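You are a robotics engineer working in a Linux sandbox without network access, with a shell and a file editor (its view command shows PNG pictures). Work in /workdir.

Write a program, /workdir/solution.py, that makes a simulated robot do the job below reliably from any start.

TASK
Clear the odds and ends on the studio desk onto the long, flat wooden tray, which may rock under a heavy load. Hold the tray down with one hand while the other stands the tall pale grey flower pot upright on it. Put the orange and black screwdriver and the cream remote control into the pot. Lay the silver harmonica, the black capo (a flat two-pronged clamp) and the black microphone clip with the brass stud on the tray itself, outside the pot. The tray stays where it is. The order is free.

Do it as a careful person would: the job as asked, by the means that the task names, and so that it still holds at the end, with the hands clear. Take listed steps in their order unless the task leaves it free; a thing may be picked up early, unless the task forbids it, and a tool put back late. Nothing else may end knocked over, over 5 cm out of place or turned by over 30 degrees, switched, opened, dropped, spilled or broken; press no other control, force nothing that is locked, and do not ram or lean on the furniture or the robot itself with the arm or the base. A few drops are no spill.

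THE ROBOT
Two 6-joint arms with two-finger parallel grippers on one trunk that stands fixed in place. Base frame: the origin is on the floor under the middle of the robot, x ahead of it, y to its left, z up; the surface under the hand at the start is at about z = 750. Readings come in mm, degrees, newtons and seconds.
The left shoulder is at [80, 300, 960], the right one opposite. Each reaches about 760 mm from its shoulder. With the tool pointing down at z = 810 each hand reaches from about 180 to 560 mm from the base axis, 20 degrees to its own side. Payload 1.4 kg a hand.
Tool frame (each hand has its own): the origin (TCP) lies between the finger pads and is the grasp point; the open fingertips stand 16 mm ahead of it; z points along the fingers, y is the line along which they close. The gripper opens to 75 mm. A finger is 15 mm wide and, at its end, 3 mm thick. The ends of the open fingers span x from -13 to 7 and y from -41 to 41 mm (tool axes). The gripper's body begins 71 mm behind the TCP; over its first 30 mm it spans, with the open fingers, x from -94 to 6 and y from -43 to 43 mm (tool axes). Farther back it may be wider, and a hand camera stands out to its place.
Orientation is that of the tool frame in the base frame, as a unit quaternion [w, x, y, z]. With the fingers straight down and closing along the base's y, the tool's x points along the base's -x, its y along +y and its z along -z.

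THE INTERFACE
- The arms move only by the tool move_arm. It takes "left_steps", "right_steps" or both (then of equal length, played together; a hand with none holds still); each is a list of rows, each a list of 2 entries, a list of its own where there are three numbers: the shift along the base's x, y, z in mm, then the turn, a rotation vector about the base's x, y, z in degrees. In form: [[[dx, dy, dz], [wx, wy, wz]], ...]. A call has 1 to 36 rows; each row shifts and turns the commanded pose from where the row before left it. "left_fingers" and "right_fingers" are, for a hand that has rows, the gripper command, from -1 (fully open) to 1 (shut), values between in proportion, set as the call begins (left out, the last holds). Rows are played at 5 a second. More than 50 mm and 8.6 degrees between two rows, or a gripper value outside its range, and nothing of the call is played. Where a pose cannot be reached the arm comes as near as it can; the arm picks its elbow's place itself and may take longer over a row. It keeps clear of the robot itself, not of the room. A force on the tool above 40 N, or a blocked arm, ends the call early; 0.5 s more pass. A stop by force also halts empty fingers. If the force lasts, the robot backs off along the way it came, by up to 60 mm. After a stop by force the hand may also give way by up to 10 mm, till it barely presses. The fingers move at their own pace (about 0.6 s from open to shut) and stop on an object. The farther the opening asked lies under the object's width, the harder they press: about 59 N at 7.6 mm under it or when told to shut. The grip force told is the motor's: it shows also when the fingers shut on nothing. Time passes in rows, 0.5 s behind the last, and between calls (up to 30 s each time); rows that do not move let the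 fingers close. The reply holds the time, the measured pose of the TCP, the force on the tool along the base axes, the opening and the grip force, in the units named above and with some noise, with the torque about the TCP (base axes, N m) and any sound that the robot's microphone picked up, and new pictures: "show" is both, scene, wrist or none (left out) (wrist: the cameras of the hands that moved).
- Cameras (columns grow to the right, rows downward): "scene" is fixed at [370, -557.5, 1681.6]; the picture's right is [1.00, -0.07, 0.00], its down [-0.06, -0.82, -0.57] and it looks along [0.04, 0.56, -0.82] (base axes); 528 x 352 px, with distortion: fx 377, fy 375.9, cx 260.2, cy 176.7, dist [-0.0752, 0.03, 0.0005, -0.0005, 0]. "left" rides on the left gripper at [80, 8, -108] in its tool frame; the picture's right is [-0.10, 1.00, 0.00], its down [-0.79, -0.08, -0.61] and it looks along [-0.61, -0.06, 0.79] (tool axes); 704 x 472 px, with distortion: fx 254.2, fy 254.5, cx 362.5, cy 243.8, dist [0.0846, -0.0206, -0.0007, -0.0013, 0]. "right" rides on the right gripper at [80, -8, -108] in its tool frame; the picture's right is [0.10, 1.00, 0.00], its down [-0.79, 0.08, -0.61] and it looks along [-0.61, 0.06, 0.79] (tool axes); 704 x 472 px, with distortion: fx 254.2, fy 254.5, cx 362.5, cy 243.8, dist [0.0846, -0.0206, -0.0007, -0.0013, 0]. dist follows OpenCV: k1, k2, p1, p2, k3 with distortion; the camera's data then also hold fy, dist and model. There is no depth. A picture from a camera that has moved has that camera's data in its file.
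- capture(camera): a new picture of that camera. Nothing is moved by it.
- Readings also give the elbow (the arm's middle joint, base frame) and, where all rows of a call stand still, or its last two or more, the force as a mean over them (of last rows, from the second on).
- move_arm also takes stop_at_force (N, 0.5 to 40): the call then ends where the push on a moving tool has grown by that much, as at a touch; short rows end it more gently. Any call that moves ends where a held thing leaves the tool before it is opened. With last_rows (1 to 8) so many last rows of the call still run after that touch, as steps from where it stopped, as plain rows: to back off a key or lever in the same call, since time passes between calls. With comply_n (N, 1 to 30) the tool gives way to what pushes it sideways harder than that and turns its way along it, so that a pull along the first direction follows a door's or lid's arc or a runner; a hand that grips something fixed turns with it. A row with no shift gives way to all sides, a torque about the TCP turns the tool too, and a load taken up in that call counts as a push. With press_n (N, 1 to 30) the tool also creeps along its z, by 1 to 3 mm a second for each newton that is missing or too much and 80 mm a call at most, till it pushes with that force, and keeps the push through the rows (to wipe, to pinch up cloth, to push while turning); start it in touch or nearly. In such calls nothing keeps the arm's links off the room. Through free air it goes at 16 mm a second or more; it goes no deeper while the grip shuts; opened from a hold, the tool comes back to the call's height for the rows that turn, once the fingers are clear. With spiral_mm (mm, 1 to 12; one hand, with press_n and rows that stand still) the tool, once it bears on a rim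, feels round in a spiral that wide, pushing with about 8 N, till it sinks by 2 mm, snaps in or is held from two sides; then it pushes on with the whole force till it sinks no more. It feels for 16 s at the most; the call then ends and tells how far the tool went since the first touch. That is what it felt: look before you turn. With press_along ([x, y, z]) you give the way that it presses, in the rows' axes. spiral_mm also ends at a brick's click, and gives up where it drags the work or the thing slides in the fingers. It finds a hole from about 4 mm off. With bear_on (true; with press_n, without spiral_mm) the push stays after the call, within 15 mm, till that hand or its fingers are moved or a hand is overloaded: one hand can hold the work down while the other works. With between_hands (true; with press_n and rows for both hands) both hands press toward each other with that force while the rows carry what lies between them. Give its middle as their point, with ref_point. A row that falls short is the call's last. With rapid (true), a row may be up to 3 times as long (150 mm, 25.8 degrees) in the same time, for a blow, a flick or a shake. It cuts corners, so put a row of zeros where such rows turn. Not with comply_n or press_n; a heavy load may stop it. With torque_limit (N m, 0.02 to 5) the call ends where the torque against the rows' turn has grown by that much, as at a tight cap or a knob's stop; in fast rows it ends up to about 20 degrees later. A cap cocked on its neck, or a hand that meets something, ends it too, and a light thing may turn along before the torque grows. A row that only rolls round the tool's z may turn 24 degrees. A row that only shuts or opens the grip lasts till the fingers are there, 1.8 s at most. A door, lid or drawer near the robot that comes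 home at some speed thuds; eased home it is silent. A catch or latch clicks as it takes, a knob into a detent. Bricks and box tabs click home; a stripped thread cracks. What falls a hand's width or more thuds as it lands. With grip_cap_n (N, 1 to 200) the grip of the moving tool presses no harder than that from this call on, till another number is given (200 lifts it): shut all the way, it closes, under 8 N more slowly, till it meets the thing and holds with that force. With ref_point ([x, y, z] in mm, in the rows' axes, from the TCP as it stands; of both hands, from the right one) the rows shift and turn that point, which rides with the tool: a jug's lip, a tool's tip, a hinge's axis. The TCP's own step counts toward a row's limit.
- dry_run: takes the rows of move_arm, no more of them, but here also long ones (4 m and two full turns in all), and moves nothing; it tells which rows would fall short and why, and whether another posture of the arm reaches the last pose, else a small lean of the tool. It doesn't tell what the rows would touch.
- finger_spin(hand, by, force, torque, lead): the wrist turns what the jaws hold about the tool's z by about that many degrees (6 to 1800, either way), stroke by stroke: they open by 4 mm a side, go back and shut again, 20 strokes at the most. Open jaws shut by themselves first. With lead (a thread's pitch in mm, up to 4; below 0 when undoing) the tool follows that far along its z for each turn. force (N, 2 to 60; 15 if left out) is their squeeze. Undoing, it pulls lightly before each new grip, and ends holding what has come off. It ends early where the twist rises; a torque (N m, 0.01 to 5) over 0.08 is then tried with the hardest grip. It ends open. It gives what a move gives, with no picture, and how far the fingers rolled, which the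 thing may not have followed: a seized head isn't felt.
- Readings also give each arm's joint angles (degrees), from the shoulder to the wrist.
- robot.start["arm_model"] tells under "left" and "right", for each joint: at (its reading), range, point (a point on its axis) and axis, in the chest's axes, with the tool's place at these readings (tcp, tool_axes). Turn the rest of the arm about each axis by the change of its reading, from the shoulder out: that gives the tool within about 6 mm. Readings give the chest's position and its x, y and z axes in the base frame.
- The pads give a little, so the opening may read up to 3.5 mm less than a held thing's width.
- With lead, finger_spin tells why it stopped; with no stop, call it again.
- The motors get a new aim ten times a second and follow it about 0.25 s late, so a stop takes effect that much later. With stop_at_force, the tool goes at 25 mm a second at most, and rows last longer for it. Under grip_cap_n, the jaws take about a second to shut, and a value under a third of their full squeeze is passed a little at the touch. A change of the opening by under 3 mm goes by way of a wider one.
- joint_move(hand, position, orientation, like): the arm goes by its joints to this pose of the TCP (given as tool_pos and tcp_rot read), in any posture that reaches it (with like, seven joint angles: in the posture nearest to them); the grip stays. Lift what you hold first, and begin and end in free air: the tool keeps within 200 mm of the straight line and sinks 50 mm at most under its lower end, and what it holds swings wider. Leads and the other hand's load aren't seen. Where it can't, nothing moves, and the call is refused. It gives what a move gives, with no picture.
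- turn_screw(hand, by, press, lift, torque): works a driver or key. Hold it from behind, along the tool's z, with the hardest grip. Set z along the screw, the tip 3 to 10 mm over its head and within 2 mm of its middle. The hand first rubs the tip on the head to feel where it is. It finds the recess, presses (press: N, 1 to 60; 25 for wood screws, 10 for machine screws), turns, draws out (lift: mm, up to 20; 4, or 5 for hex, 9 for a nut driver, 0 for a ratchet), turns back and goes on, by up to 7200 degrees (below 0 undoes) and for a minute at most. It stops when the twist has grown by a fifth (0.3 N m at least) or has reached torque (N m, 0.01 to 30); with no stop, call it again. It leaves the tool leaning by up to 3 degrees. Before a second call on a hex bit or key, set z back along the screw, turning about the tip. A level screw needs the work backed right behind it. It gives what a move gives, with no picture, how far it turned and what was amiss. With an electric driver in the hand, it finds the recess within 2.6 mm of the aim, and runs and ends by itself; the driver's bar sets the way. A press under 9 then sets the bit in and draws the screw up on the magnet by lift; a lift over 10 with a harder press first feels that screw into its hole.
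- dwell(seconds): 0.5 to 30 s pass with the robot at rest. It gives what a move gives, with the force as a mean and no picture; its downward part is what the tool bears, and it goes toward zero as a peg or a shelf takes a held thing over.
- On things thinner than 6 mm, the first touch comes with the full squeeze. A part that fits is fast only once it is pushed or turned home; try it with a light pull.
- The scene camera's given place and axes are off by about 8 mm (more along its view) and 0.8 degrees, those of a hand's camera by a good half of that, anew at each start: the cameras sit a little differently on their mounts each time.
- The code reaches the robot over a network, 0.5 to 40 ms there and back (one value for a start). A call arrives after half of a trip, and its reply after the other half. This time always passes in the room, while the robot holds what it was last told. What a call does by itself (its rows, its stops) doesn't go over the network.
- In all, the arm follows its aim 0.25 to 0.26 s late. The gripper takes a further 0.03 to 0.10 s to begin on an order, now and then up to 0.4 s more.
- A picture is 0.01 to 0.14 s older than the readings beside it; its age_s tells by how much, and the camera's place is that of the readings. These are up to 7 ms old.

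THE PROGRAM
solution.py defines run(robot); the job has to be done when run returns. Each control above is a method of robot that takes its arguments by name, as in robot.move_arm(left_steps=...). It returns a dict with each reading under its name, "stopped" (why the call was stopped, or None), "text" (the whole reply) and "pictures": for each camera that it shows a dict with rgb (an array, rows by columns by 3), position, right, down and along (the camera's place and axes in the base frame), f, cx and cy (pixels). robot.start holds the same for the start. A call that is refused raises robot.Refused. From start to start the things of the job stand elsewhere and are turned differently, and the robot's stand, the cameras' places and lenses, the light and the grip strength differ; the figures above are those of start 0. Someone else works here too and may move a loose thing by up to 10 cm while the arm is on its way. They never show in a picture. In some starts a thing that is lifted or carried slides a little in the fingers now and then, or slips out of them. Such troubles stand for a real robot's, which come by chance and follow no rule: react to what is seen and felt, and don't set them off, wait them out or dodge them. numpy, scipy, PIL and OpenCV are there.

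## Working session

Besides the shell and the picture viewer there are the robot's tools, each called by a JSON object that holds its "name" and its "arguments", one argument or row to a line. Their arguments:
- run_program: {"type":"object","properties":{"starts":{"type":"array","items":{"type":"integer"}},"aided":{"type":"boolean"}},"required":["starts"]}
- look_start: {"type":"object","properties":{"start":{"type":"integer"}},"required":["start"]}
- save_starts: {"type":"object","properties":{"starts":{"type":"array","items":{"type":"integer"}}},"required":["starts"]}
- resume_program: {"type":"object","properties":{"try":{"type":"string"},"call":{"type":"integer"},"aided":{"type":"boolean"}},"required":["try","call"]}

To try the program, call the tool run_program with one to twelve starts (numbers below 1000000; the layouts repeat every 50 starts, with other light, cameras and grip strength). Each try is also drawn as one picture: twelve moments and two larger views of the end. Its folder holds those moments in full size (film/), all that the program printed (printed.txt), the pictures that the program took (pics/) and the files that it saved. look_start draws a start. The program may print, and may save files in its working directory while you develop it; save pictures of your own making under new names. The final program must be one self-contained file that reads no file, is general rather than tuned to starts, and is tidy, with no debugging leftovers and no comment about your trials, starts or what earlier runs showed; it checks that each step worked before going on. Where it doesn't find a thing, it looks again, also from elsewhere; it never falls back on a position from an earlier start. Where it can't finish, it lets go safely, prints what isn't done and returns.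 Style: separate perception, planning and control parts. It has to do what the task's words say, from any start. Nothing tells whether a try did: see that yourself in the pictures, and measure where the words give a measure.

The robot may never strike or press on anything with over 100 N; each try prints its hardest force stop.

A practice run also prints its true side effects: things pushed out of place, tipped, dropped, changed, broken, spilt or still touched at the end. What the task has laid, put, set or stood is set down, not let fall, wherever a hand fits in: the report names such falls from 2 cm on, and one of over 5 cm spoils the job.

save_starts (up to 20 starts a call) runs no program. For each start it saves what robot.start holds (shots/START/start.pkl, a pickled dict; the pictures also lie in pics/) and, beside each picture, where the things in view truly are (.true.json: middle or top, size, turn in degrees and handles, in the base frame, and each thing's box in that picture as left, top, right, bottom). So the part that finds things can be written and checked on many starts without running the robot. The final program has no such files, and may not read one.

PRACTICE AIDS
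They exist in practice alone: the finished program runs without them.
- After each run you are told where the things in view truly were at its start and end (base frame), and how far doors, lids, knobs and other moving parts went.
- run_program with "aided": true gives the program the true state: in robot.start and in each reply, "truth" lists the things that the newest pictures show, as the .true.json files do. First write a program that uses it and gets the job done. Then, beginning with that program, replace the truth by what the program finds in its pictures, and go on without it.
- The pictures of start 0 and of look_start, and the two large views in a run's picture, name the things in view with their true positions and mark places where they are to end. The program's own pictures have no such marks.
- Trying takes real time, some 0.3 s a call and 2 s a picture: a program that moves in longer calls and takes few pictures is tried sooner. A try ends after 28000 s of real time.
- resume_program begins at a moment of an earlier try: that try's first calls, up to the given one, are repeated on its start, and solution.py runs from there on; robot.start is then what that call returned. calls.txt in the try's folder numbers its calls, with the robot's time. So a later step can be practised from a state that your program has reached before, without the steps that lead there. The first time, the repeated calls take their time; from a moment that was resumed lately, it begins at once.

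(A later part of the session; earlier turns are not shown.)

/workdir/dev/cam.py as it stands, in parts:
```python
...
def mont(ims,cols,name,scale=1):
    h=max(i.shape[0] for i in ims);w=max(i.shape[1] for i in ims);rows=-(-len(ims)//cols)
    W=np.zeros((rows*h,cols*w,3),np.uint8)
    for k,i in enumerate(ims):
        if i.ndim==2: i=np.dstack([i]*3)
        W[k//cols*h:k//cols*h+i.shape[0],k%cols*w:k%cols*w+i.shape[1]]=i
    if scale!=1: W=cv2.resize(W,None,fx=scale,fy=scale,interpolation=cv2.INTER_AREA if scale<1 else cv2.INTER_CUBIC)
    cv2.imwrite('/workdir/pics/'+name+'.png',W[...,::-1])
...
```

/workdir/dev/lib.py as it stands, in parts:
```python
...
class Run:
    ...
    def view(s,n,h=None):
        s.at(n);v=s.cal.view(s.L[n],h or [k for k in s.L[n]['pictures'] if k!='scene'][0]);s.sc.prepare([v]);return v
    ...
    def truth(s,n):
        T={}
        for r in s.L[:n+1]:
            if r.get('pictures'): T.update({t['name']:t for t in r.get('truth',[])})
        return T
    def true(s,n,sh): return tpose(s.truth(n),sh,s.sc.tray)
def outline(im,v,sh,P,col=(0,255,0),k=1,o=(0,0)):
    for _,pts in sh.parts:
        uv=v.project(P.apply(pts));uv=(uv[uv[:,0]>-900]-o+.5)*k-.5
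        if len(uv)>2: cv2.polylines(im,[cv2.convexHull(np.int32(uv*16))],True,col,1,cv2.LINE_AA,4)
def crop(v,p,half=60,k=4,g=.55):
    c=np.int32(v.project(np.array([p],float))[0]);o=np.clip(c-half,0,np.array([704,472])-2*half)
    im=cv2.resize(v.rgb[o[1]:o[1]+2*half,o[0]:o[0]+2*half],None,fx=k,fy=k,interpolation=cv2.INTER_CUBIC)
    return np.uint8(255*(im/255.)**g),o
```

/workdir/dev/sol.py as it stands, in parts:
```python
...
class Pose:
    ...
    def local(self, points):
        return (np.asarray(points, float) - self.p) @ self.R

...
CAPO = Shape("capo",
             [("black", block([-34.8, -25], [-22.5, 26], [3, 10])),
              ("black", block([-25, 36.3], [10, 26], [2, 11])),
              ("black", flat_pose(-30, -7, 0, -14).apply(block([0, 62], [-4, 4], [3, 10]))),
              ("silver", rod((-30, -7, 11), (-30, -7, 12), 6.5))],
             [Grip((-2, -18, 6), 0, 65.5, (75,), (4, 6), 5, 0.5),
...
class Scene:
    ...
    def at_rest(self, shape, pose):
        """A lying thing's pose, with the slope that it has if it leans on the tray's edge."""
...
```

{"name": "run_program", "arguments": {
  "starts": [112,67,68],
  "aided": true
}}

```text
start 112: the program ran to its end; ended at 578 s after 227 calls; force stops 0; side effects: sill pot tipped; desk clip was dropped, not set down; sill pot was dropped, not set down; microphone clip was let fall 7 cm into its place; picture: runs/035_start112/film.png
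truly, at the start (base frame, mm): capo middle [624.0, -48.0, 756.0], turned -90.0 degrees; keyboard tray middle [500.0, -10.0, 757.0], turned -90.0 degrees; flower pot middle [670.0, -170.0, 843.0], turned -90.0 degrees; cross screwdriver middle [630.0, 100.0, 765.0], turned -90.0 degrees; remote control middle [434.0, -413.0, 755.0], turned 25.0 degrees; harmonica middle [435.0, 269.0, 760.0], turned -90.0 degrees; microphone clip middle [568.0, 263.0, 765.0], turned 179.0 degrees; fifth c mini keyboard key middle [481.0, 320.0, 767.0], turned to -0.0 degrees (shut 0.0, open 3.0); fourth b mini keyboard key middle [479.0, 338.0, 767.0], turned to -0.0 degrees (shut 0.0, open 3.0); fourth a mini keyboard key middle [476.0, 357.0, 767.0], turned to -0.0 degrees (shut 0.0, open 3.0); fourth a sharp mini keyboard key middle [498.0, 347.0, 773.0], turned to -0.0 degrees (shut 0.0, open 3.0); fourth g mini keyboard key middle [476.0, 375.0, 767.0], turned to -0.0 degrees (shut 0.0, open 3.0); stop key middle [521.0, -323.0, 779.0], slid to -0.0 (shut 0.0, open 3.0); fourth g sharp mini keyboard key middle [499.0, 365.0, 773.0], turned to -0.0 degrees (shut 0.0, open 3.0); play key middle [521.0, -351.0, 779.0], slid to -0.0 (shut 0.0, open 3.0); fourth f mini keyboard key middle [481.0, 394.0, 767.0], turned to -0.0 degrees (shut 0.0, open 3.0)
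truly, at the end (base frame, mm): capo middle [610.0, -39.0, 760.0], turned -118.0 degrees; keyboard tray middle [501.0, -8.0, 757.0], turned -90.0 degrees; flower pot middle [672.0, -235.0, 823.0], turned -1.0 degrees; cross screwdriver middle [630.0, 100.0, 765.0], turned -90.0 degrees; remote control middle [434.0, -413.0, 755.0], turned 25.0 degrees; harmonica middle [509.0, 172.0, 768.0], turned 4.0 degrees; microphone clip middle [561.0, 312.0, 773.0], turned 176.0 degrees; fifth c mini keyboard key middle [481.0, 320.0, 767.0], turned to -0.0 degrees (shut 0.0, open 3.0); fourth b mini keyboard key middle [479.0, 338.0, 767.0], turned to -0.0 degrees (shut 0.0, open 3.0); fourth a mini keyboard key middle [476.0, 357.0, 767.0], turned to -0.0 degrees (shut 0.0, open 3.0); fourth g mini keyboard key middle [476.0, 375.0, 767.0], turned to -0.0 degrees (shut 0.0, open 3.0); fourth a sharp mini keyboard key middle [498.0, 347.0, 773.0], turned to -0.0 degrees (shut 0.0, open 3.0); fourth f mini keyboard key middle [481.0, 394.0, 767.0], turned to -0.0 degrees (shut 0.0, open 3.0); fourth g sharp mini keyboard key middle [499.0, 365.0, 773.0], turned to -0.0 degrees (shut 0.0, open 3.0); stop key middle [521.0, -323.0, 779.0], slid to -0.0 (shut 0.0, open 3.0); sixth g piano key middle [356.0, -315.0, 668.0], turned to -0.0 degrees (shut 0.0, open 4.0)
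truly, parts that move: fifth c mini keyboard key turns from 0 (shut) to 3 (open) degrees: -0 at the start, -0 to -0 on the way, -0 at the end; fourth b mini keyboard key turns from 0 (shut) to 3 (open) degrees: -0 at the start, -0 to -0 on the way, -0 at the end; fourth a mini keyboard key turns from 0 (shut) to 3 (open) degrees: -0 at the start, -0 to -0 on the way, -0 at the end; fourth a sharp mini keyboard key turns from 0 (shut) to 3 (open) degrees: -0 at the start, -0 to -0 on the way, -0 at the end; fourth g mini keyboard key turns from 0 (shut) to 3 (open) degrees: -0 at the start, -0 to -0 on the way, -0 at the end; stop key slides from 0 (shut) to 3 (open) mm: -0 at the start, -0 to -0 on the way, -0 at the end; fourth g sharp mini keyboard key turns from 0 (shut) to 3 (open) degrees: -0 at the start, -0 to -0 on the way, -0 at the end; play key slides from 0 (shut) to 3 (open) mm: -0 at the start, -0 to -0 on the way, -0 at the end
Trouble: the harmonica slipped out of the fingers.
Trouble: the microphone clip slipped out of the fingers.
Trouble: the microphone clip is nowhere to be seen.
Trouble: the microphone clip is nowhere to be seen.
Trouble: the microphone clip is nowhere to be seen.
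Trouble: the capo slipped out of the fingers.
Trouble: something was moved as the hand reached for the capo.
Trouble: something was moved as the hand reached for the capo.
Trouble: the fingers closed to 0 mm on the capo, not to 66.
Trouble: the flower pot slipped out of the fingers.
Trouble: the flower pot is nowhere to be seen.
Not done: microphone clip, capo, flower pot, remote control, screwdriver.

start 67: the program ran to its end; ended at 775 s after 345 calls; force stops 0; side effects: harmonica was dropped, not set down; harmonica was let fall 10 cm into its place; picture: runs/035_start67/film.png
truly, at the start (base frame, mm): capo middle [524.0, -48.0, 756.0], turned -90.0 degrees; keyboard tray middle [400.0, -10.0, 757.0], turned -90.0 degrees; flower pot middle [570.0, -170.0, 843.0], turned -90.0 degrees; cross screwdriver middle [530.0, 100.0, 765.0], turned -90.0 degrees; remote control middle [335.0, -377.0, 755.0], turned -22.0 degrees; harmonica middle [335.0, 269.0, 760.0], turned -90.0 degrees; microphone clip middle [393.0, 257.0, 765.0], turned 82.0 degrees; stop key middle [421.0, -323.0, 779.0], slid to -0.0 (shut 0.0, open 3.0); play key middle [421.0, -351.0, 779.0], slid to -0.0 (shut 0.0, open 3.0); fifth c mini keyboard key middle [381.0, 320.0, 767.0], turned to -0.0 degrees (shut 0.0, open 3.0); fourth a sharp mini keyboard key middle [398.0, 347.0, 773.0], turned to -0.0 degrees (shut 0.0, open 3.0); fourth b mini keyboard key middle [379.0, 338.0, 767.0], turned to -0.0 degrees (shut 0.0, open 3.0); fourth g sharp mini keyboard key middle [399.0, 365.0, 773.0], turned to -0.0 degrees (shut 0.0, open 3.0); solo key middle [472.0, -323.0, 779.0], slid to -0.0 (shut 0.0, open 3.0); record key middle [421.0, -379.0, 779.0], slid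 to -0.0 (shut 0.0, open 3.0); fourth a mini keyboard key middle [376.0, 357.0, 767.0], turned to -0.0 degrees (shut 0.0, open 3.0)
truly, at the end (base frame, mm): capo middle [399.0, -172.0, 764.0], turned -89.0 degrees; keyboard tray middle [400.0, -10.0, 757.0], turned -90.0 degrees; flower pot middle [412.0, -54.0, 851.0], turned -94.0 degrees; cross screwdriver middle [416.0, -51.0, 859.0], turned 173.0 degrees; harmonica middle [224.0, 232.0, 690.0], turned -65.0 degrees; microphone clip middle [401.0, 160.0, 773.0], turned 103.0 degrees; fifth c mini keyboard key middle [382.0, 320.0, 767.0], turned to -0.0 degrees (shut 0.0, open 3.0); fourth b mini keyboard key middle [380.0, 337.0, 767.0], turned to -0.0 degrees (shut 0.0, open 3.0); fourth a mini keyboard key middle [377.0, 357.0, 767.0], turned to -0.0 degrees (shut 0.0, open 3.0); fourth a sharp mini keyboard key middle [399.0, 347.0, 773.0], turned to -0.0 degrees (shut 0.0, open 3.0); fourth g mini keyboard key middle [377.0, 375.0, 767.0], turned to -0.0 degrees (shut 0.0, open 3.0); fourth g sharp mini keyboard key middle [400.0, 365.0, 773.0], turned to -0.0 degrees (shut 0.0, open 3.0); stop key middle [421.0, -323.0, 779.0], slid to -0.0 (shut 0.0, open 3.0); fourth f sharp mini keyboard key middle [401.0, 383.0, 773.0], turned to -0.0 degrees (shut 0.0, open 3.0); fourth f mini keyboard key middle [381.0, 393.0, 767.0], turned to -0.0 degrees (shut 0.0, open 3.0); play key middle [421.0, -351.0, 779.0], slid to -0.0 (shut 0.0, open 3.0)
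truly, parts that move: stop key slides from 0 (shut) to 3 (open) mm: -0 at the start, -0 to -0 on the way, -0 at the end; play key slides from 0 (shut) to 3 (open) mm: -0 at the start, -0 to -0 on the way, -0 at the end; fifth c mini keyboard key turns from 0 (shut) to 3 (open) degrees: -0 at the start, -0 to -0 on the way, -0 at the end; fourth a sharp mini keyboard key turns from 0 (shut) to 3 (open) degrees: -0 at the start, -0 to -0 on the way, -0 at the end; fourth b mini keyboard key turns from 0 (shut) to 3 (open) degrees: -0 at the start, -0 to -0 on the way, -0 at the end; fourth g sharp mini keyboard key turns from 0 (shut) to 3 (open) degrees: -0 at the start, -0 to -0 on the way, -0 at the end; solo key slides from 0 (shut) to 3 (open) mm: -0 at the start, -0 to -0 on the way, -0 at the end; record key slides from 0 (shut) to 3 (open) mm: -0 at the start, -0 to -0 on the way, -0 at the end
Trouble: the harmonica slipped out of the fingers.
Trouble: no hand can take the harmonica from where it seems to be.
Trouble: no hand can take the harmonica from where it seems to be.
Trouble: no hand can take the harmonica from where it seems to be.
Trouble: the microphone clip slipped out of the fingers.
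Trouble: the capo slipped out of the fingers.
Trouble: the flower pot slipped out of the fingers.
Trouble: the remote control slipped out of the fingers.
Trouble: the screwdriver slipped out of the fingers.
Trouble: no hand can take the harmonica from where it seems to be.
Trouble: no hand can take the harmonica from where it seems to be.
Trouble: no hand can take the harmonica from where it seems to be.
Trouble: no hand can take the harmonica from where it seems to be.
Not done: harmonica.

start 68: the program ran to its end; ended at 978 s after 445 calls; force stops 0; side effects: desk clip was dropped, not set down; microphone clip was let fall 5 cm into its place; picture: runs/035_start68/film.png
truly, at the start (base frame, mm): capo middle [524.0, -48.0, 756.0], turned -90.0 degrees; keyboard tray middle [400.0, -10.0, 757.0], turned -90.0 degrees; flower pot middle [570.0, -170.0, 843.0], turned -90.0 degrees; cross screwdriver middle [530.0, 100.0, 765.0], turned -90.0 degrees; remote control middle [335.0, -315.0, 755.0], turned 0.0 degrees; harmonica middle [377.0, 262.0, 760.0], turned 16.0 degrees; microphone clip middle [532.0, 250.0, 765.0], turned -174.0 degrees; stop key middle [421.0, -323.0, 779.0], slid to -0.0 (shut 0.0, open 3.0); play key middle [421.0, -351.0, 779.0], slid to -0.0 (shut 0.0, open 3.0); fourth a sharp mini keyboard key middle [398.0, 347.0, 773.0], turned to -0.0 degrees (shut 0.0, open 3.0); fifth c mini keyboard key middle [381.0, 320.0, 767.0], turned to -0.0 degrees (shut 0.0, open 3.0); fourth b mini keyboard key middle [379.0, 338.0, 767.0], turned to -0.0 degrees (shut 0.0, open 3.0); fourth g sharp mini keyboard key middle [399.0, 365.0, 773.0], turned to -0.0 degrees (shut 0.0, open 3.0); solo key middle [472.0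, -323.0, 779.0], slid to -0.0 (shut 0.0, open 3.0); fourth a mini keyboard key middle [376.0, 357.0, 767.0], turned to -0.0 degrees (shut 0.0, open 3.0); record key middle [421.0, -379.0, 779.0], slid to -0.0 (shut 0.0, open 3.0)
truly, at the end (base frame, mm): capo middle [404.0, -171.0, 764.0], turned -70.0 degrees; keyboard tray middle [400.0, -11.0, 757.0], turned -90.0 degrees; flower pot middle [409.0, -39.0, 851.0], turned -68.0 degrees; cross screwdriver middle [409.0, -39.0, 862.0], turned -179.0 degrees; harmonica middle [414.0, 170.0, 768.0], turned -2.0 degrees; microphone clip middle [435.0, 174.0, 794.0], turned -175.0 degrees; fifth c mini keyboard key middle [381.0, 320.0, 767.0], turned to -0.0 degrees (shut 0.0, open 3.0); fourth b mini keyboard key middle [379.0, 338.0, 767.0], turned to -0.0 degrees (shut 0.0, open 3.0); fourth a mini keyboard key middle [376.0, 357.0, 767.0], turned to -0.0 degrees (shut 0.0, open 3.0); stop key middle [421.0, -323.0, 779.0], slid to -0.0 (shut 0.0, open 3.0); fourth a sharp mini keyboard key middle [398.0, 347.0, 773.0], turned to -0.0 degrees (shut 0.0, open 3.0); fourth g mini keyboard key middle [376.0, 375.0, 767.0], turned to -0.0 degrees (shut 0.0, open 3.0); play key middle [421.0, -351.0, 779.0], slid to -0.0 (shut 0.0, open 3.0); fourth g sharp mini keyboard key middle [399.0, 365.0, 773.0], turned to -0.0 degrees (shut 0.0, open 3.0); fourth f sharp mini keyboard key middle [400.0, 383.0, 773.0], turned to -0.0 degrees (shut 0.0, open 3.0); fourth f mini keyboard key middle [381.0, 394.0, 767.0], turned to -0.0 degrees (shut 0.0, open 3.0)
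truly, parts that move: stop key slides from 0 (shut) to 3 (open) mm: -0 at the start, -0 to -0 on the way, -0 at the end; play key slides from 0 (shut) to 3 (open) mm: -0 at the start, -0 to -0 on the way, -0 at the end; fourth a sharp mini keyboard key turns from 0 (shut) to 3 (open) degrees: -0 at the start, -0 to -0 on the way, -0 at the end; fifth c mini keyboard key turns from 0 (shut) to 3 (open) degrees: -0 at the start, -0 to -0 on the way, -0 at the end; fourth b mini keyboard key turns from 0 (shut) to 3 (open) degrees: -0 at the start, -0 to -0 on the way, -0 at the end; fourth g sharp mini keyboard key turns from 0 (shut) to 3 (open) degrees: -0 at the start, -0 to -0 on the way, -0 at the end; solo key slides from 0 (shut) to 3 (open) mm: -0 at the start, -0 to -0 on the way, -0 at the end; fourth a mini keyboard key turns from 0 (shut) to 3 (open) degrees: -0 at the start, -0 to -0 on the way, -0 at the end
Trouble: the harmonica slipped out of the fingers.
Trouble: the microphone clip slipped out of the fingers.
Trouble: the microphone clip is nowhere to be seen.
Trouble: the microphone clip is nowhere to be seen.
Trouble: the microphone clip is nowhere to be seen.
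Trouble: the capo slipped out of the fingers.
Trouble: the flower pot slipped out of the fingers.
Trouble: the remote control slipped out of the fingers.
Trouble: the screwdriver slipped out of the fingers.
Trouble: the microphone clip is nowhere to be seen.
Trouble: the microphone clip is nowhere to be seen.
Trouble: the microphone clip is nowhere to be seen.
Trouble: the microphone clip is nowhere to be seen.
Not done: microphone clip.
```

```bash
cd /workdir && sh s.sh 035
```

```text
== 035_start112
 flow:.76 scre:.64 remo:.84 harm:.67(4,-1) capo:.65 micr:.69 <pot place 30 14> <pot place 10 14>
 harm c3.7 l0/48 z[-.0 -.17 -.98] ->[-180 11 8.] harm:.93 harm:.92 <TROUBLE drop 8 16 [-29. 243. 71.]> <TROUBLE the harmonica slipped out of the fingers> <search harmonica> harm:.61(5,-2)t6
 harm c3.5 l0/48 z[.1 -.24 -.97] ->[-180 11 8.] harm:.94t6 harm:.94t6 harm:.83(4,-2)
 micr c4.7 l0/70 z[-.0 -.17 -.98] ->[-110 -1 8.] micr:.90 micr:.89 <TROUBLE drop 4 11 [54. 217. 106.]> <TROUBLE the microphone clip slipped out of the fingers> <search microphone clip> micr:.13(91,9)t146 micr:.31(5,3)t146 micr:.27(65,-355)t146 micr:.30(9,1)t146 micr:.25(4,5)t146 micr:.28(69,-354)t146 micr:.28(68,-354)t146 micr:.26(67,-354)t146 micr:.25(67,-354)t146 micr:.13(-74,-667)t146 <TROUBLE the microphone clip is nowhere to be seen> flow:.57(-4,5) <search microphone clip> micr:.09(94,11)t146 micr:.32(4,1)t146 micr:.28(64,-355)t146 micr:.30(9,1)t146 micr:.27(4,4)t146 micr:.10(222,-132)t146 micr:.28(70,-354)t146 micr:.27(68,-355)t146 micr:.39(145,-457)t146 micr:.12(-74,-666)t146 <TROUBLE the microphone clip is nowhere to be seen> <search microphone clip> micr:.13(87,7)t146 micr:.32(4,2)t146 micr:.28(64,-355)t146 micr:.29(9,0)t146 micr:.27(4,4)t146 micr:.28(68,-354)t146 micr:.29(68,-353)t146 micr:.27(67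,-354)t146 micr:.26(68,-354)t146 micr:.13(-74,-668)t146 <TROUBLE the microphone clip is nowhere to be seen>
 capo c6.8 r0/75 z[.64 .0 -.77] ->[160 -1 8.] capo:.82 capo:.83(4,-2) <TROUBLE drop 1 11 [59. -45. 54.]> <TROUBLE the capo slipped out of the fingers> <search capo> capo:.37t17 capo:.47t17
 capo c7.0 r0/75 z[.55 .0 -.83] ->[160 -1 8.] capo:.65(-4,-3)t17
 capo c6.7 r0/75 z[.47 -.12 -.87] ->[160 -1 8.] capo:.63(-5,-1)t17 capo:.64(-7,-3)t17 <TROUBLE something was moved as the hand reached for the capo>
 capo c5.4 r0/75 z[.5 .0 -.87] ->[160 -1 8.] capo:.64(-10,-2)t17 capo:.61(-10,-1)t17 <TROUBLE something was moved as the hand reached for the capo>
 capo c5.5 r0/75 z[.49 .08 -.87] ->[160 -1 8.] capo:.66(-12,-2)t17
 capo c4.7 r0/75 z[.5 -.04 -.87] ->[160 -1 8.] capo:.60(-12,-3)t17 capo:.62(-13,-3)t17 <TROUBLE the fingers closed to 0 mm on the capo, not to 66> <pot place 30 38> <pot place 10 38> <pot place 60 38> <pot place 85 38> <pot place 110 38> <pot place 135 41> <pot place -20 40> <pot place -50 37>
 flow c1.4 r8/40 z[.27 .59 -.76] ->[-50 26 8.] flow:.76(1,-5)
 flow c1.9 r7/40 z[.45 .46 -.76] ->[-50 26 8.] flow:.79 flow:.78 PK[-9,-4,-3]t0 <TROUBLE drop 5 14 [55. -65. 242.]> <TROUBLE the flower pot slipped out of the fingers> <search flower pot> flow:.34(-87,126)t80 flow:.26(-9,5)t80 scre:.65 remo:.79 harm:.72 capo:.24(-4,351)t10 micr:.32(76,-334)t146 <TROUBLE the flower pot is nowhere to be seen>
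== 035_start67
 flow:.74 scre:.72 remo:.73 harm:.66 capo:.66 micr:.77 <pot place 30 6>
 harm c6.5 l2/48 z[.08 .18 -.98] ->[-180 11 8.] harm:.76 harm:.76(3,4) <TROUBLE drop 3 12 [-51. 266. 82.]> <#19 heard=click, click> <TROUBLE the harmonica slipped out of the fingers> <search harmonica> harm:.39(319,70)t180 harm:.15(173,113)t180 harm:.21(283,73)t180 harm:.52(288,102)t180
 PLAN harmonica none <TROUBLE no hand can take the harmonica from where it seems to be> <search harmonica> harm:.24(389,290)t180 harm:.47(193,141)t180
 PLAN harmonica none <TROUBLE no hand can take the harmonica from where it seems to be> <search harmonica> harm:.41(191,141)t180 harm:.35(190,145)t180 harm:.32(190,148)t180 harm:.62(289,104)t180
 PLAN harmonica none <TROUBLE no hand can take the harmonica from where it seems to be>
 micr c2.4 l0/70 z[.0 .0 -1.0] ->[-170 -1 8.] micr:.86 micr:.84 <TROUBLE drop 3 6 [-12. 219. 72.]> <TROUBLE the microphone clip slipped out of the fingers> <search microphone clip> micr:.73
 micr c2.3 l0/70 z[-.02 .08 -1.0] ->[-170 -1 8.] micr:.85 micr:.83 micr:.85
 capo c6.9 l1/62 z[.02 -.5 -.87] ->[160 -1 8.] capo:.99 capo:.00(-0,-4) <TROUBLE drop 1 13 [111. -15. 53.]> <TROUBLE the capo slipped out of the fingers> <search capo> capo:.61t5
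 capo c7.0 r0/75 z[.34 .0 -.94] ->[160 -1 8.] capo:.72t5 capo:.71(3,4)t5 PK[-2,-2,3]t5 capo:.72 <pot place 30 6>
 flow c.3 r9/40 z[.07 .34 -.94] ->[31 26 8.] flow:.82 flow:.80 <TROUBLE drop 4 10 [52. -97. 215.]> <TROUBLE the flower pot slipped out of the fingers> <search flower pot> flow:.61(-7,-0)t5 <pot place 30 6>
 flow c.7 r9/40 z[-.02 .48 -.88] ->[31 26 8.] flow:.82(-6,4)t5 flow:.80(-4,-0)t5 PK[-2,-7,1]t-1 PK[-4,-6,0]t-1 flow:.80(5,1)
 remo c4.5 r0/54 z[.17 .47 -.87] ->[44 32 82.] remo:.96 remo:.96 <TROUBLE drop 3 30 [-64. -385. 111.]> <TROUBLE the remote control slipped out of the fingers> <search remote control> remo:.66
 remo c4.5 r0/54 z[.2 .46 -.87] ->[44 32 82.] remo:.96 remo:.95 <inpot 0.0000 0.0700>
 scre c.8 l0/54 z[.0 -.17 -.98] ->[45 44 122.] scre:.91 scre:.90 <TROUBLE drop 8 28 [131. 169. 188.]> <TROUBLE the screwdriver slipped out of the fingers> <search screwdriver> scre:.71(4,-1)t137
 scre c3.9 l0/46 z[-.04 -.17 -.98] ->[45 44 122.] scre:.87t137 scre:.86(4,2)t137 PK[-4,-3,-4]t134 <#278 touch> <#279 touch> <#280 touch> PK[-4,3,-4]t16 <inpot 0.0759 0.1274> flow:.76(4,-3) micr:.88 capo:.85 <search harmonica> harm:.23(389,290)t180 harm:.25(324,114)t180 harm:.26(400,-152)t180 harm:.61(289,105)t180
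 PLAN harmonica none <TROUBLE no hand can take the harmonica from where it seems to be> <search harmonica> harm:.24(324,114)t180 harm:.25(324,114)t180 harm:.28(400,-152)t180 harm:.66(289,103)t180
 PLAN harmonica none <TROUBLE no hand can take the harmonica from where it seems to be> <search harmonica> harm:.22(323,114)t180 harm:.76(193,142)t180
 PLAN harmonica none <TROUBLE no hand can take the harmonica from where it seems to be> <search harmonica> harm:.33(190,146)t180 harm:.30(188,146)t180 harm:.31(190,146)t180 harm:.56(300,104)t180
 PLAN harmonica none <TROUBLE no hand can take the harmonica from where it seems to be> flow:.77(4,-2) micr:.87 capo:.84
== 035_start68
 flow:.75 scre:.75 remo:.82 harm:.81 capo:.79 micr:.79 <pot place 30 8>
 harm c3.0 l0/48 z[.17 .05 -.98] ->[-180 11 8.] harm:.87 harm:.85 <TROUBLE drop 1 6 [-15. 260. 69.]> <TROUBLE the harmonica slipped out of the fingers> <search harmonica> harm:.80
 harm c3.1 l0/48 z[-.17 -.04 -.98] ->[-180 11 8.] harm:.94 harm:.93 harm:.91
 micr c4.5 l0/70 z[.0 .0 -1.0] ->[-110 -1 8.] micr:.92 micr:.89 <TROUBLE drop 9 14 [38. 183. 97.]> <TROUBLE the microphone clip slipped out of the fingers> <search microphone clip> micr:.11(-31,136) micr:.09(56,152) micr:.37(89,-216) micr:.11(59,149) micr:.13(167,163) micr:.18(201,-308) micr:.31(93,-218) micr:.29(93,-219) micr:.26(94,-218) micr:.09(-42,-529) <TROUBLE the microphone clip is nowhere to be seen> <search microphone clip> micr:.11(-32,136) micr:.12(50,152) micr:.37(90,-217) micr:.12(59,150) micr:.12(167,163) micr:.30(93,-217) micr:.31(93,-217) micr:.28(93,-219) micr:.25(93,-219) micr:.11(-46,-528) <TROUBLE the microphone clip is nowhere to be seen> <search microphone clip> micr:.14(61,141) micr:.11(50,153) micr:.37(89,-217) micr:.12(59,148) micr:.11(54,153) micr:.18(203,-308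) micr:.30(94,-218) micr:.28(94,-219) micr:.25(94,-219) micr:.11(-46,-529) <TROUBLE the microphone clip is nowhere to be seen>
 capo c7.2 l1/62 z[.0 -.5 -.87] ->[160 -1 8.] capo:.99 capo:.99(-2,-5) <TROUBLE drop 1 13 [109. -20. 63.]> <TROUBLE the capo slipped out of the fingers> <search capo> capo:.72
 capo c8.2 l2/30 z[.05 -.5 -.87] ->[160 -1 8.] capo:.96 capo:.97 capo:.91(-2,-6) <pot place 30 8>
 flow c.0 r9/40 z[.07 -.0 -1.0] ->[30 26 8.] flow:.77(1,4) flow:.78(0,5) PK[-3,9,-4]t1 <TROUBLE drop 4 11 [49. -98. 235.]> <TROUBLE the flower pot slipped out of the fingers> <search flower pot> flow:.57t5 <pot place 30 8>
 flow c.1 r9/40 z[-.0 .16 -.99] ->[30 26 8.] flow:.73(10,1)t5 flow:.76(8,1)t5 PK[-3,9,5]t1 PK[-3,8,7]t-1 flow:.83
 remo c9.7 r0/54 z[-.0 -.17 -.98] ->[30 17 9.] remo:.96 remo:.95 <TROUBLE drop 10 22 [-2. -194. 221.]> <TROUBLE the remote control slipped out of the fingers> <search remote control> remo:.72t9
 remo c9.4 r1/43 z[-.32 .01 -.95] ->[30 24 88.] remo:.92t9 remo:.92t9 <inpot 0.0000 0.0817>
 scre c.8 l0/54 z[-.01 -.17 -.98] ->[29 39 122.] scre:.92 scre:.91 <TROUBLE drop 1 31 [130. 193. 71.]> <TROUBLE the screwdriver slipped out of the fingers> <search screwdriver> scre:.78
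 scre c.8 l0/54 z[-.01 -.17 -.98] ->[29 39 122.] scre:.91 scre:.91 <#322 touch> <#323 touch> <#324 touch> PK[-7,2,-4]t-5 <inpot 0.0785 0.1293> flow:.88 harm:.68 capo:.90 <search microphone clip> micr:.12(-32,135) micr:.12(49,152) micr:.08(156,-180) micr:.12(60,150) micr:.14(167,154) micr:.06(263,12) micr:.00(-425,-172) micr:.24(-25,-457) micr:.22(-30,-334) micr:.13(-46,-529) <TROUBLE the microphone clip is nowhere to be seen> <search microphone clip> micr:.11(71,140) micr:.11(52,151) micr:.08(156,-178) micr:.12(58,150) micr:.17(275,178) micr:.08(219,-248) micr:.00(-425,-172) micr:.25(-26,-458) micr:.22(-30,-334) micr:.13(-46,-529) <TROUBLE the microphone clip is nowhere to be seen> <search microphone clip> micr:.12(-32,135) micr:.13(48,151) micr:.11(144,-179) micr:.12(57,150) micr:.11(56,152) micr:.08(217,-246) micr:.00(-425,-172) micr:.26(-27,-455) micr:.14(215,-249) micr:.13(-46,-530) <TROUBLE the microphone clip is nowhere to be seen> <search microphone clip> micr:.11(73,140) micr:.13(49,150) micr:.13(144,-201) micr:.12(60,150) micr:.12(162,160) micr:.07(263,12) micr:.00(-425,-172) micr:.24(-25,-456) micr:.06(91,-477) micr:.13(-46,-530) <TROUBLE the microphone clip is nowhere to be seen> flow:.88 harm:.69 capo:.89
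```

```bash
cd /workdir && grep -vE "^ +err" runs/035_start112/notes.txt | sed -n '/drop 1 11/,/closed to 0/p' | grep -vE "^ +#.* [0-9.]+  $" | sed -E 's/F \[[^]]*\]//; s/ +/ /g' | cut -c1-150 | head -60; cat dev/pv.py; cat dev/lib.py
```

```text
TROUBLE drop 1 11 [ 59. -45. 54.]
TROUBLE the capo slipped out of the fingers
 #152 t390 l n1 [280.4 291.2 960.3] w 75.0 0.1 pic 
 #153 t392 r n1 [ 278.8 -289.6 963. ] w 74.9 0.0 pic 
search capo
 #155 t398 r n1 [520.7 -62.6 907.6] w 74.9 0.1 pic 
 fits [(array([575., -63.]), -89, 0.37), (array([580., -66.]), -90, 0.32)]
 seen capo [575.5 -62.6 758. ] -89 q0.37 off [-0.7 1.2 8. ] 5 tilt 17 @ 155
 #158 t408 l n1 [545.1 60.3 907.1] w 75.0 0.0 pic 
 fits [(array([577., -66.]), -90, 0.47), (array([737., -18.]), -97, 0.04), (array([739., 49.]), -90, 0.03), (array([739., 44.]), -90, 0.03)]
 seen capo [577.1 -66.3 750. ] -90 q0.47 off [ 0.9 -2.6 0. ] 3 tilt 17 @ 158
PLAN capo c7.0 right grip0 op75 [555.6 -64.4 777.4] z [0.55, 0.0, -0.83] -> [160. -1. 8.] [ 471.3 -170.2 773.6] [0.71, 0.0, -0.71]
 #160 t419 r n19 [532.9 -64. 841.1] w 74.9 0.0 pic 
 #161 t420 l n1 [285.3 290.1 958.3] w 75.0 0.1 pic 
 follow flower pot 215 q0.05/0.14
 fits [(array([577., -63.]), -94, 0.4), (array([672., -30.]), -117, 0.21), (array([650., 125.]), 172, 0.18), (array([ 744., -128.]), 73, 0.05)]
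 seen capo [572.6 -66.3 757.2] -101 q0.65 off [-3.6 -2.6 7.2] -7 tilt 17 @ 161
PLAN capo c6.7 right grip0 op75 [552.5 -59.9 778.4] z [0.47, -0.12, -0.87] -> [160. -1. 8.] [ 471.8 -172.1 774. ] [0.64, 0.05, -0.77]
 #162 t423 r n3 [533.2 -53.4 837.6] w 74.9 0.2 pic 
 #163 t424 l n1 [285.2 290.2 958.2] w 75.0 0.0 pic 
 fits [(array([586., -66.]), 83, 0.33), (array([666., -29.]), -102, 0.1), (array([716., -61.]), -11, 0.14)]
 follow capo 16 q0.50/0.33
 follow flower pot 87 q0.08/0.12
 fits [(array([586., -66.]), 83, 0.33), (array([666., -29.]), -102, 0.1), (array([716., -61.]), -11, 0.14)]
 seen capo [571.1 -64.8 758.1] -94 q0.63 off [-5.1 -1.1 8.1] 0 tilt 17 @ 163
 #164 t428 r n3 [538.3 -61.9 822.2] w 74.9 0.1 pic 
 fits [(array([579., -68.]), -93, 0.35), (array([590., -67.]), 81, 0.36), (array([675., -38.]), -110, 0.24), (array([689., -72.]), -44, 0.23)]
 seen capo [568.8 -67.1 758.5] -90 q0.64 off [-7.3 -3.3 8.5] 4 tilt 17 @ 164
TROUBLE something was moved as the hand reached for the capo
 #166 t434 l n1 [284.9 290.3 958.1] w 75.0 0.0 pic 
 #167 t436 r n1 [ 278.4 -290.2 960.7] w 74.9 0.1 pic 
PLAN capo c5.4 right grip0 op75 [545.8 -65.2 774.9] z [0.5, 0.0, -0.87] -> [160. -1. 8.] [ 473.3 -170.3 774.9] [0.5, 0.0, -0.87]
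 #168 t441 r n19 [521.8 -65.2 830.1] w 74.9 0.1 pic 
 #169 t442 l n1 [284.5 290.5 958.1] w 75.0 0.0 pic 
 follow flower pot 154 q0.02/0.12
 fits [(array([577., -63.]), -95, 0.4), (array([671., -34.]), -109, 0.26), (array([694., -76.]), -48, 0.18), (array([665., 129.]), 79, 0.09)]
 seen capo [565.8 -66. 758. ] -96 q0.64 off [-10.3 -2.2 8. ] -3 tilt 17 @ 169
 #170 t446 r n3 [526.7 -58.2 816.2] w 74.9 0.1 pic 
 fits [(array([590., -63.]), 85, 0.44), (array([579., -62.]), -96, 0.4), (array([ 588., -103.]), -24, 0.29), (array([679., -32.]), -90, 0.23)]
 follow capo 26 q0.49/0.44
 fits [(array([590., -63.]), 85, 0.44), (array([579., -62.]), -96, 0.4), (array([ 588., -103.]), -24, 0.29), (array([679., -32.]), -90, 0.23)]
 seen capo [566.2 -64.5 758. ] -81 q0.61 off [-9.9 -0.7 8. ] 12 tilt 17 @ 170
TROUBLE something was moved as the hand reached for the capo
 #172 t452 l n1 [284.4 290.6 958. ] w 75.0 0.0 pic 
 #173 t453 r n1 [ 281.6 -290.6 958.2] w 74.9 0.1 pic 
PLAN capo c5.5 right grip0 op75 [543.2 -66.1 774.9] z [0.49, 0.08, -0.87] -> [160. -1. 8.] [ 473.7 -167.8 774.9] [0.5, -0.05, -0.87]
 #174 t459 r n19 [518.7 -69. 828.6] w 74.9 0.1 pic 
 #175 t460 l n1 [284.3 290.7 958. ] w 75.0 0.1 pic 
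 follow flower pot 227 q0.03/0.15
 fits [(array([577., -63.]), -96, 0.43), (array([677., -39.]), -66, 0.27), (array([672., -19.]), -114, 0.19), (array([ 698., -234.]), 122, 0.0)]
 seen capo [564. -66. 758.] -94 q0.66 off [-12.2 -2.2 8. ] -1 tilt 17 @ 175
PLAN capo c4.7 right grip0 op75 [541.2 -62.2 774.9] z [0.5, -0.04, -0.87] -> [160. -1. 8.] [ 473.6 -168.4 774.9] [0.5, -0.04, -0.87]
 #176 t464 r n3 [540.3 -62.6 831.3] w 74.9 0.1 pic 
 #177 t465 l n1 [284.4 290.7 958. ] w 75.0 0.0 pic 
 fits [(array([586., -62.]), 91, 0.45), (array([662., -39.]), -146, 0.18), (array([656., 98.]), -146, 0.13), (array([658., 51.]), -156, 0.13)]
 follow capo 24 q0.47/0.45
 follow flower pot 177 q0.02/0.12
 fits [(array([586., -62.]), 91, 0.45), (array([662., -39.]), -146, 0.18), (array([656., 98.]), -146, 0.13), (array([658., 51.]), -156, 0.13)]
 seen capo [564.3 -66.7 758. ] -93 q0.60 off [-11.8 -3. 8. ] 0 tilt 17 @ 177
 #178 t468 r n3 [543.2 -63.9 817.1] w 74.9 0.1 pic 
"""run call_hand ... : montage of a run's own pictures"""
import sys,glob; sys.path.insert(0,'/workdir/dev')
import cv2,numpy as np
from cam import mont
d=glob.glob('/workdir/runs/'+sys.argv[1]+'*')[0];ims=[]
for a in sys.argv[2:]:
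    f=glob.glob(f'{d}/pics/{int(a[:-1]):03d}_{a[-1]}*.png')[0]
    im=cv2.imread(f)[:400,:,::-1].copy(); im=np.uint8(255*(im/255.)**.75); cv2.putText(im,a,(5,390),0,.9,(255,255,0),2); ims.append(im)
mont(ims,3,'a',.72)
import glob,pickle,sys,time
import numpy as np, cv2
np.set_printoptions(precision=2,suppress=True,linewidth=200)
sys.path.insert(0,'/workdir'); sys.path.insert(0,'/workdir/dev')
src=''.join(open(f).read() for f in sorted(glob.glob('/workdir/src/*.py')))
import os
if not os.path.exists('/workdir/dev/sol.py') or open('/workdir/dev/sol.py').read()!=src: open('/workdir/dev/sol.py','w').write(src)
from sol import *
import sol
from cam import mont
def drawbox(im,v,t,col=(0,255,0)):
    P0=flat_pose(*t['centre'],t['yaw']);h=np.array(t['size'])/2
    for ax in range(3):
        for a in (-1,1):
            for b in (-1,1):
                P=np.zeros((40,3));P[:,ax]=np.linspace(-1,1,40);P[:,(ax+1)%3]=a;P[:,(ax+2)%3]=b
                uv=v.project(P0.apply(P*h)); uv=uv[uv[:,0]>-900]
                if len(uv)>1: cv2.polylines(im,[np.int32(uv*16)],False,col,1,cv2.LINE_AA,4)
def loadlog(run):
    D=pickle.load(open(glob.glob('/workdir/runs/'+run+'*')[0]+'/log.pkl','rb'))
    return D['log'] if isinstance(D,dict) else [r for t,r in D]
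def truthof(run):
    import re,json
    s=int(re.search(r'start(\d+)',glob.glob('/workdir/runs/'+run+'*')[0]).group(1))%50; T={}
    for c in ['scene','left','right']:
        for t in json.load(open(f'/workdir/shots/{s}/pics/000_{c}.true.json'))['things']: T[t['name']]=t
    return T
def loadcal(run):
    return pickle.load(open(glob.glob('/workdir/runs/'+run+'*')[0]+'/cal.pkl','rb'))
def truepose(T,name,tray):
    t=T['keyboard tray'];M=tray@flat_pose(*t['centre'][:2],750,t['yaw']).inverse();t=T[name]
    return M@flat_pose(*t['centre'][:2],t['foot_top_z'][0],t['yaw'])
def orthoim(v,P,z,hx,hy,res=.25):
    g=Grid((-hx,-hy),(hx,hy),res); im=sample(v.rgb,v.project(P.apply(g.points(z)))).transpose(1,0,2)[::-1].copy()
    im=np.uint8(255*(im/255.)**.7)
    for x in range(-100,101,10):
        for y in range(-100,101,10): cv2.circle(im,(int((x+hx)/res),int((hy-y)/res)),2 if x==0 or y==0 else 1,(0,255,0),-1)
    return im
TN={TRAY:'keyboard tray',POT:'flower pot',SCREWDRIVER:'cross screwdriver',REMOTE:'remote control',HARMONICA:'harmonica',CLIP:'microphone clip',CAPO:'capo'}
def tpose(T,sh,tray):
    return truepose(T,TN[sh],tray)@flat_pose(0,0,0,90*(sh is REMOTE))
sol.note=lambda *a:print(*a)
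sol.seen=lambda sc,sh,P,q:None
def slim(sc):
    for v in sc.survey+sc.close_ups: v.colours=None
    return sc
class Run:
    def __init__(s,run):
        s.dir=sorted(glob.glob('/workdir/runs/'+run+'*'))[0];D=s.D=pickle.load(open(s.dir+'/log.pkl','rb'));s.L=D['log'];s.cal=Calibration(s.L[0])
        for h in HANDS: s.cal.arms[h].finger_mount=Pose(*D['mounts'][h])
        sc=s.sc=Scene.__new__(Scene);sc.calibration=s.cal;sc.tray=Pose(*D['tray']);sc.front_edge=Pose(*D['edge']);sc.palette=Palette.__new__(Palette);sc.palette.desk=D['desk']
        sc.grid=Grid(*WORK_AREA,2);sc.gear=D['gear'],D['lead'];sc.poses={};sc.lost=set();sc.in_pot=set();sc.sightings=[]
    def at(s,n):
        for h in HANDS: s.cal.arms[h].errors=s.D['errs'][min(max(n,8),len(s.D['errs'])-1)][h]
    def view(s,n,h=None):
        s.at(n);v=s.cal.view(s.L[n],h or [k for k in s.L[n]['pictures'] if k!='scene'][0]);s.sc.prepare([v]);return v
    def tool(s,n,h):
        s.at(n);return s.cal.arms[h].true_pose(read_pose(s.L[n],h),read_angles(s.L[n],h))
    def truth(s,n):
        T={}
        for r in s.L[:n+1]:
            if r.get('pictures'): T.update({t['name']:t for t in r.get('truth',[])})
        return T
    def true(s,n,sh): return tpose(s.truth(n),sh,s.sc.tray)
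def outline(im,v,sh,P,col=(0,255,0),k=1,o=(0,0)):
    for _,pts in sh.parts:
        uv=v.project(P.apply(pts));uv=(uv[uv[:,0]>-900]-o+.5)*k-.5
        if len(uv)>2: cv2.polylines(im,[cv2.convexHull(np.int32(uv*16))],True,col,1,cv2.LINE_AA,4)
def crop(v,p,half=60,k=4,g=.55):
    c=np.int32(v.project(np.array([p],float))[0]);o=np.clip(c-half,0,np.array([704,472])-2*half)
    im=cv2.resize(v.rgb[o[1]:o[1]+2*half,o[0]:o[0]+2*half],None,fx=k,fy=k,interpolation=cv2.INTER_CUBIC)
    return np.uint8(255*(im/255.)**g),o
```

```bash
cd /workdir/dev && cat > t2.py <<'E'
from lib import *
ims=[]
for run,ns in (('035_start112',((155,'right'),(158,'left'),(160,'right'),(164,'right'))),('033_start62',((82,'left'),(87,'right'),(67,'right'),(69,'right')))):
  R=Run(run)
  for n,h in ns:
    v=R.view(n,h);P=R.true(n,CAPO);t=R.truth(n)['capo'];print(n,t['centre'],t['size'],t['foot_top_z'],t['tilt'],R.sc.tray.local(P.p))
    im,o=crop(v,P.p,50,3);outline(im,v,CAPO,R.sc.at_rest(CAPO,P),k=3,o=o);ims.append(im)
  del R
mont(ims,4,'a',1)
E
python t2.py
```

```text
155 [578.0, -61.0, 763.0] [73.0, 52.0, 12.0] [750.0, 776.0] 17 [51. 78.  0.]
158 [578.0, -61.0, 763.0] [73.0, 52.0, 12.0] [750.0, 776.0] 17 [51. 78.  0.]
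160 [578.0, -61.0, 763.0] [73.0, 52.0, 12.0] [750.0, 776.0] 17 [51. 78.  0.]
164 [578.0, -61.0, 763.0] [73.0, 52.0, 12.0] [750.0, 776.0] 17 [51. 78.  0.]
82 [584.0, -50.0, 762.0] [73.0, 52.0, 12.0] [750.0, 774.0] 14 [40. 84.  0.]
87 [584.0, -50.0, 762.0] [73.0, 52.0, 12.0] [750.0, 774.0] 14 [40. 84.  0.]
67 [624.0, -48.0, 756.0] [73.0, 52.0, 12.0] [750.0, 762.0] 0 [ 38. 124.   0.]
69 [624.0, -48.0, 756.0] [73.0, 52.0, 12.0] [750.0, 762.0] 0 [ 38. 124.   0.]
```

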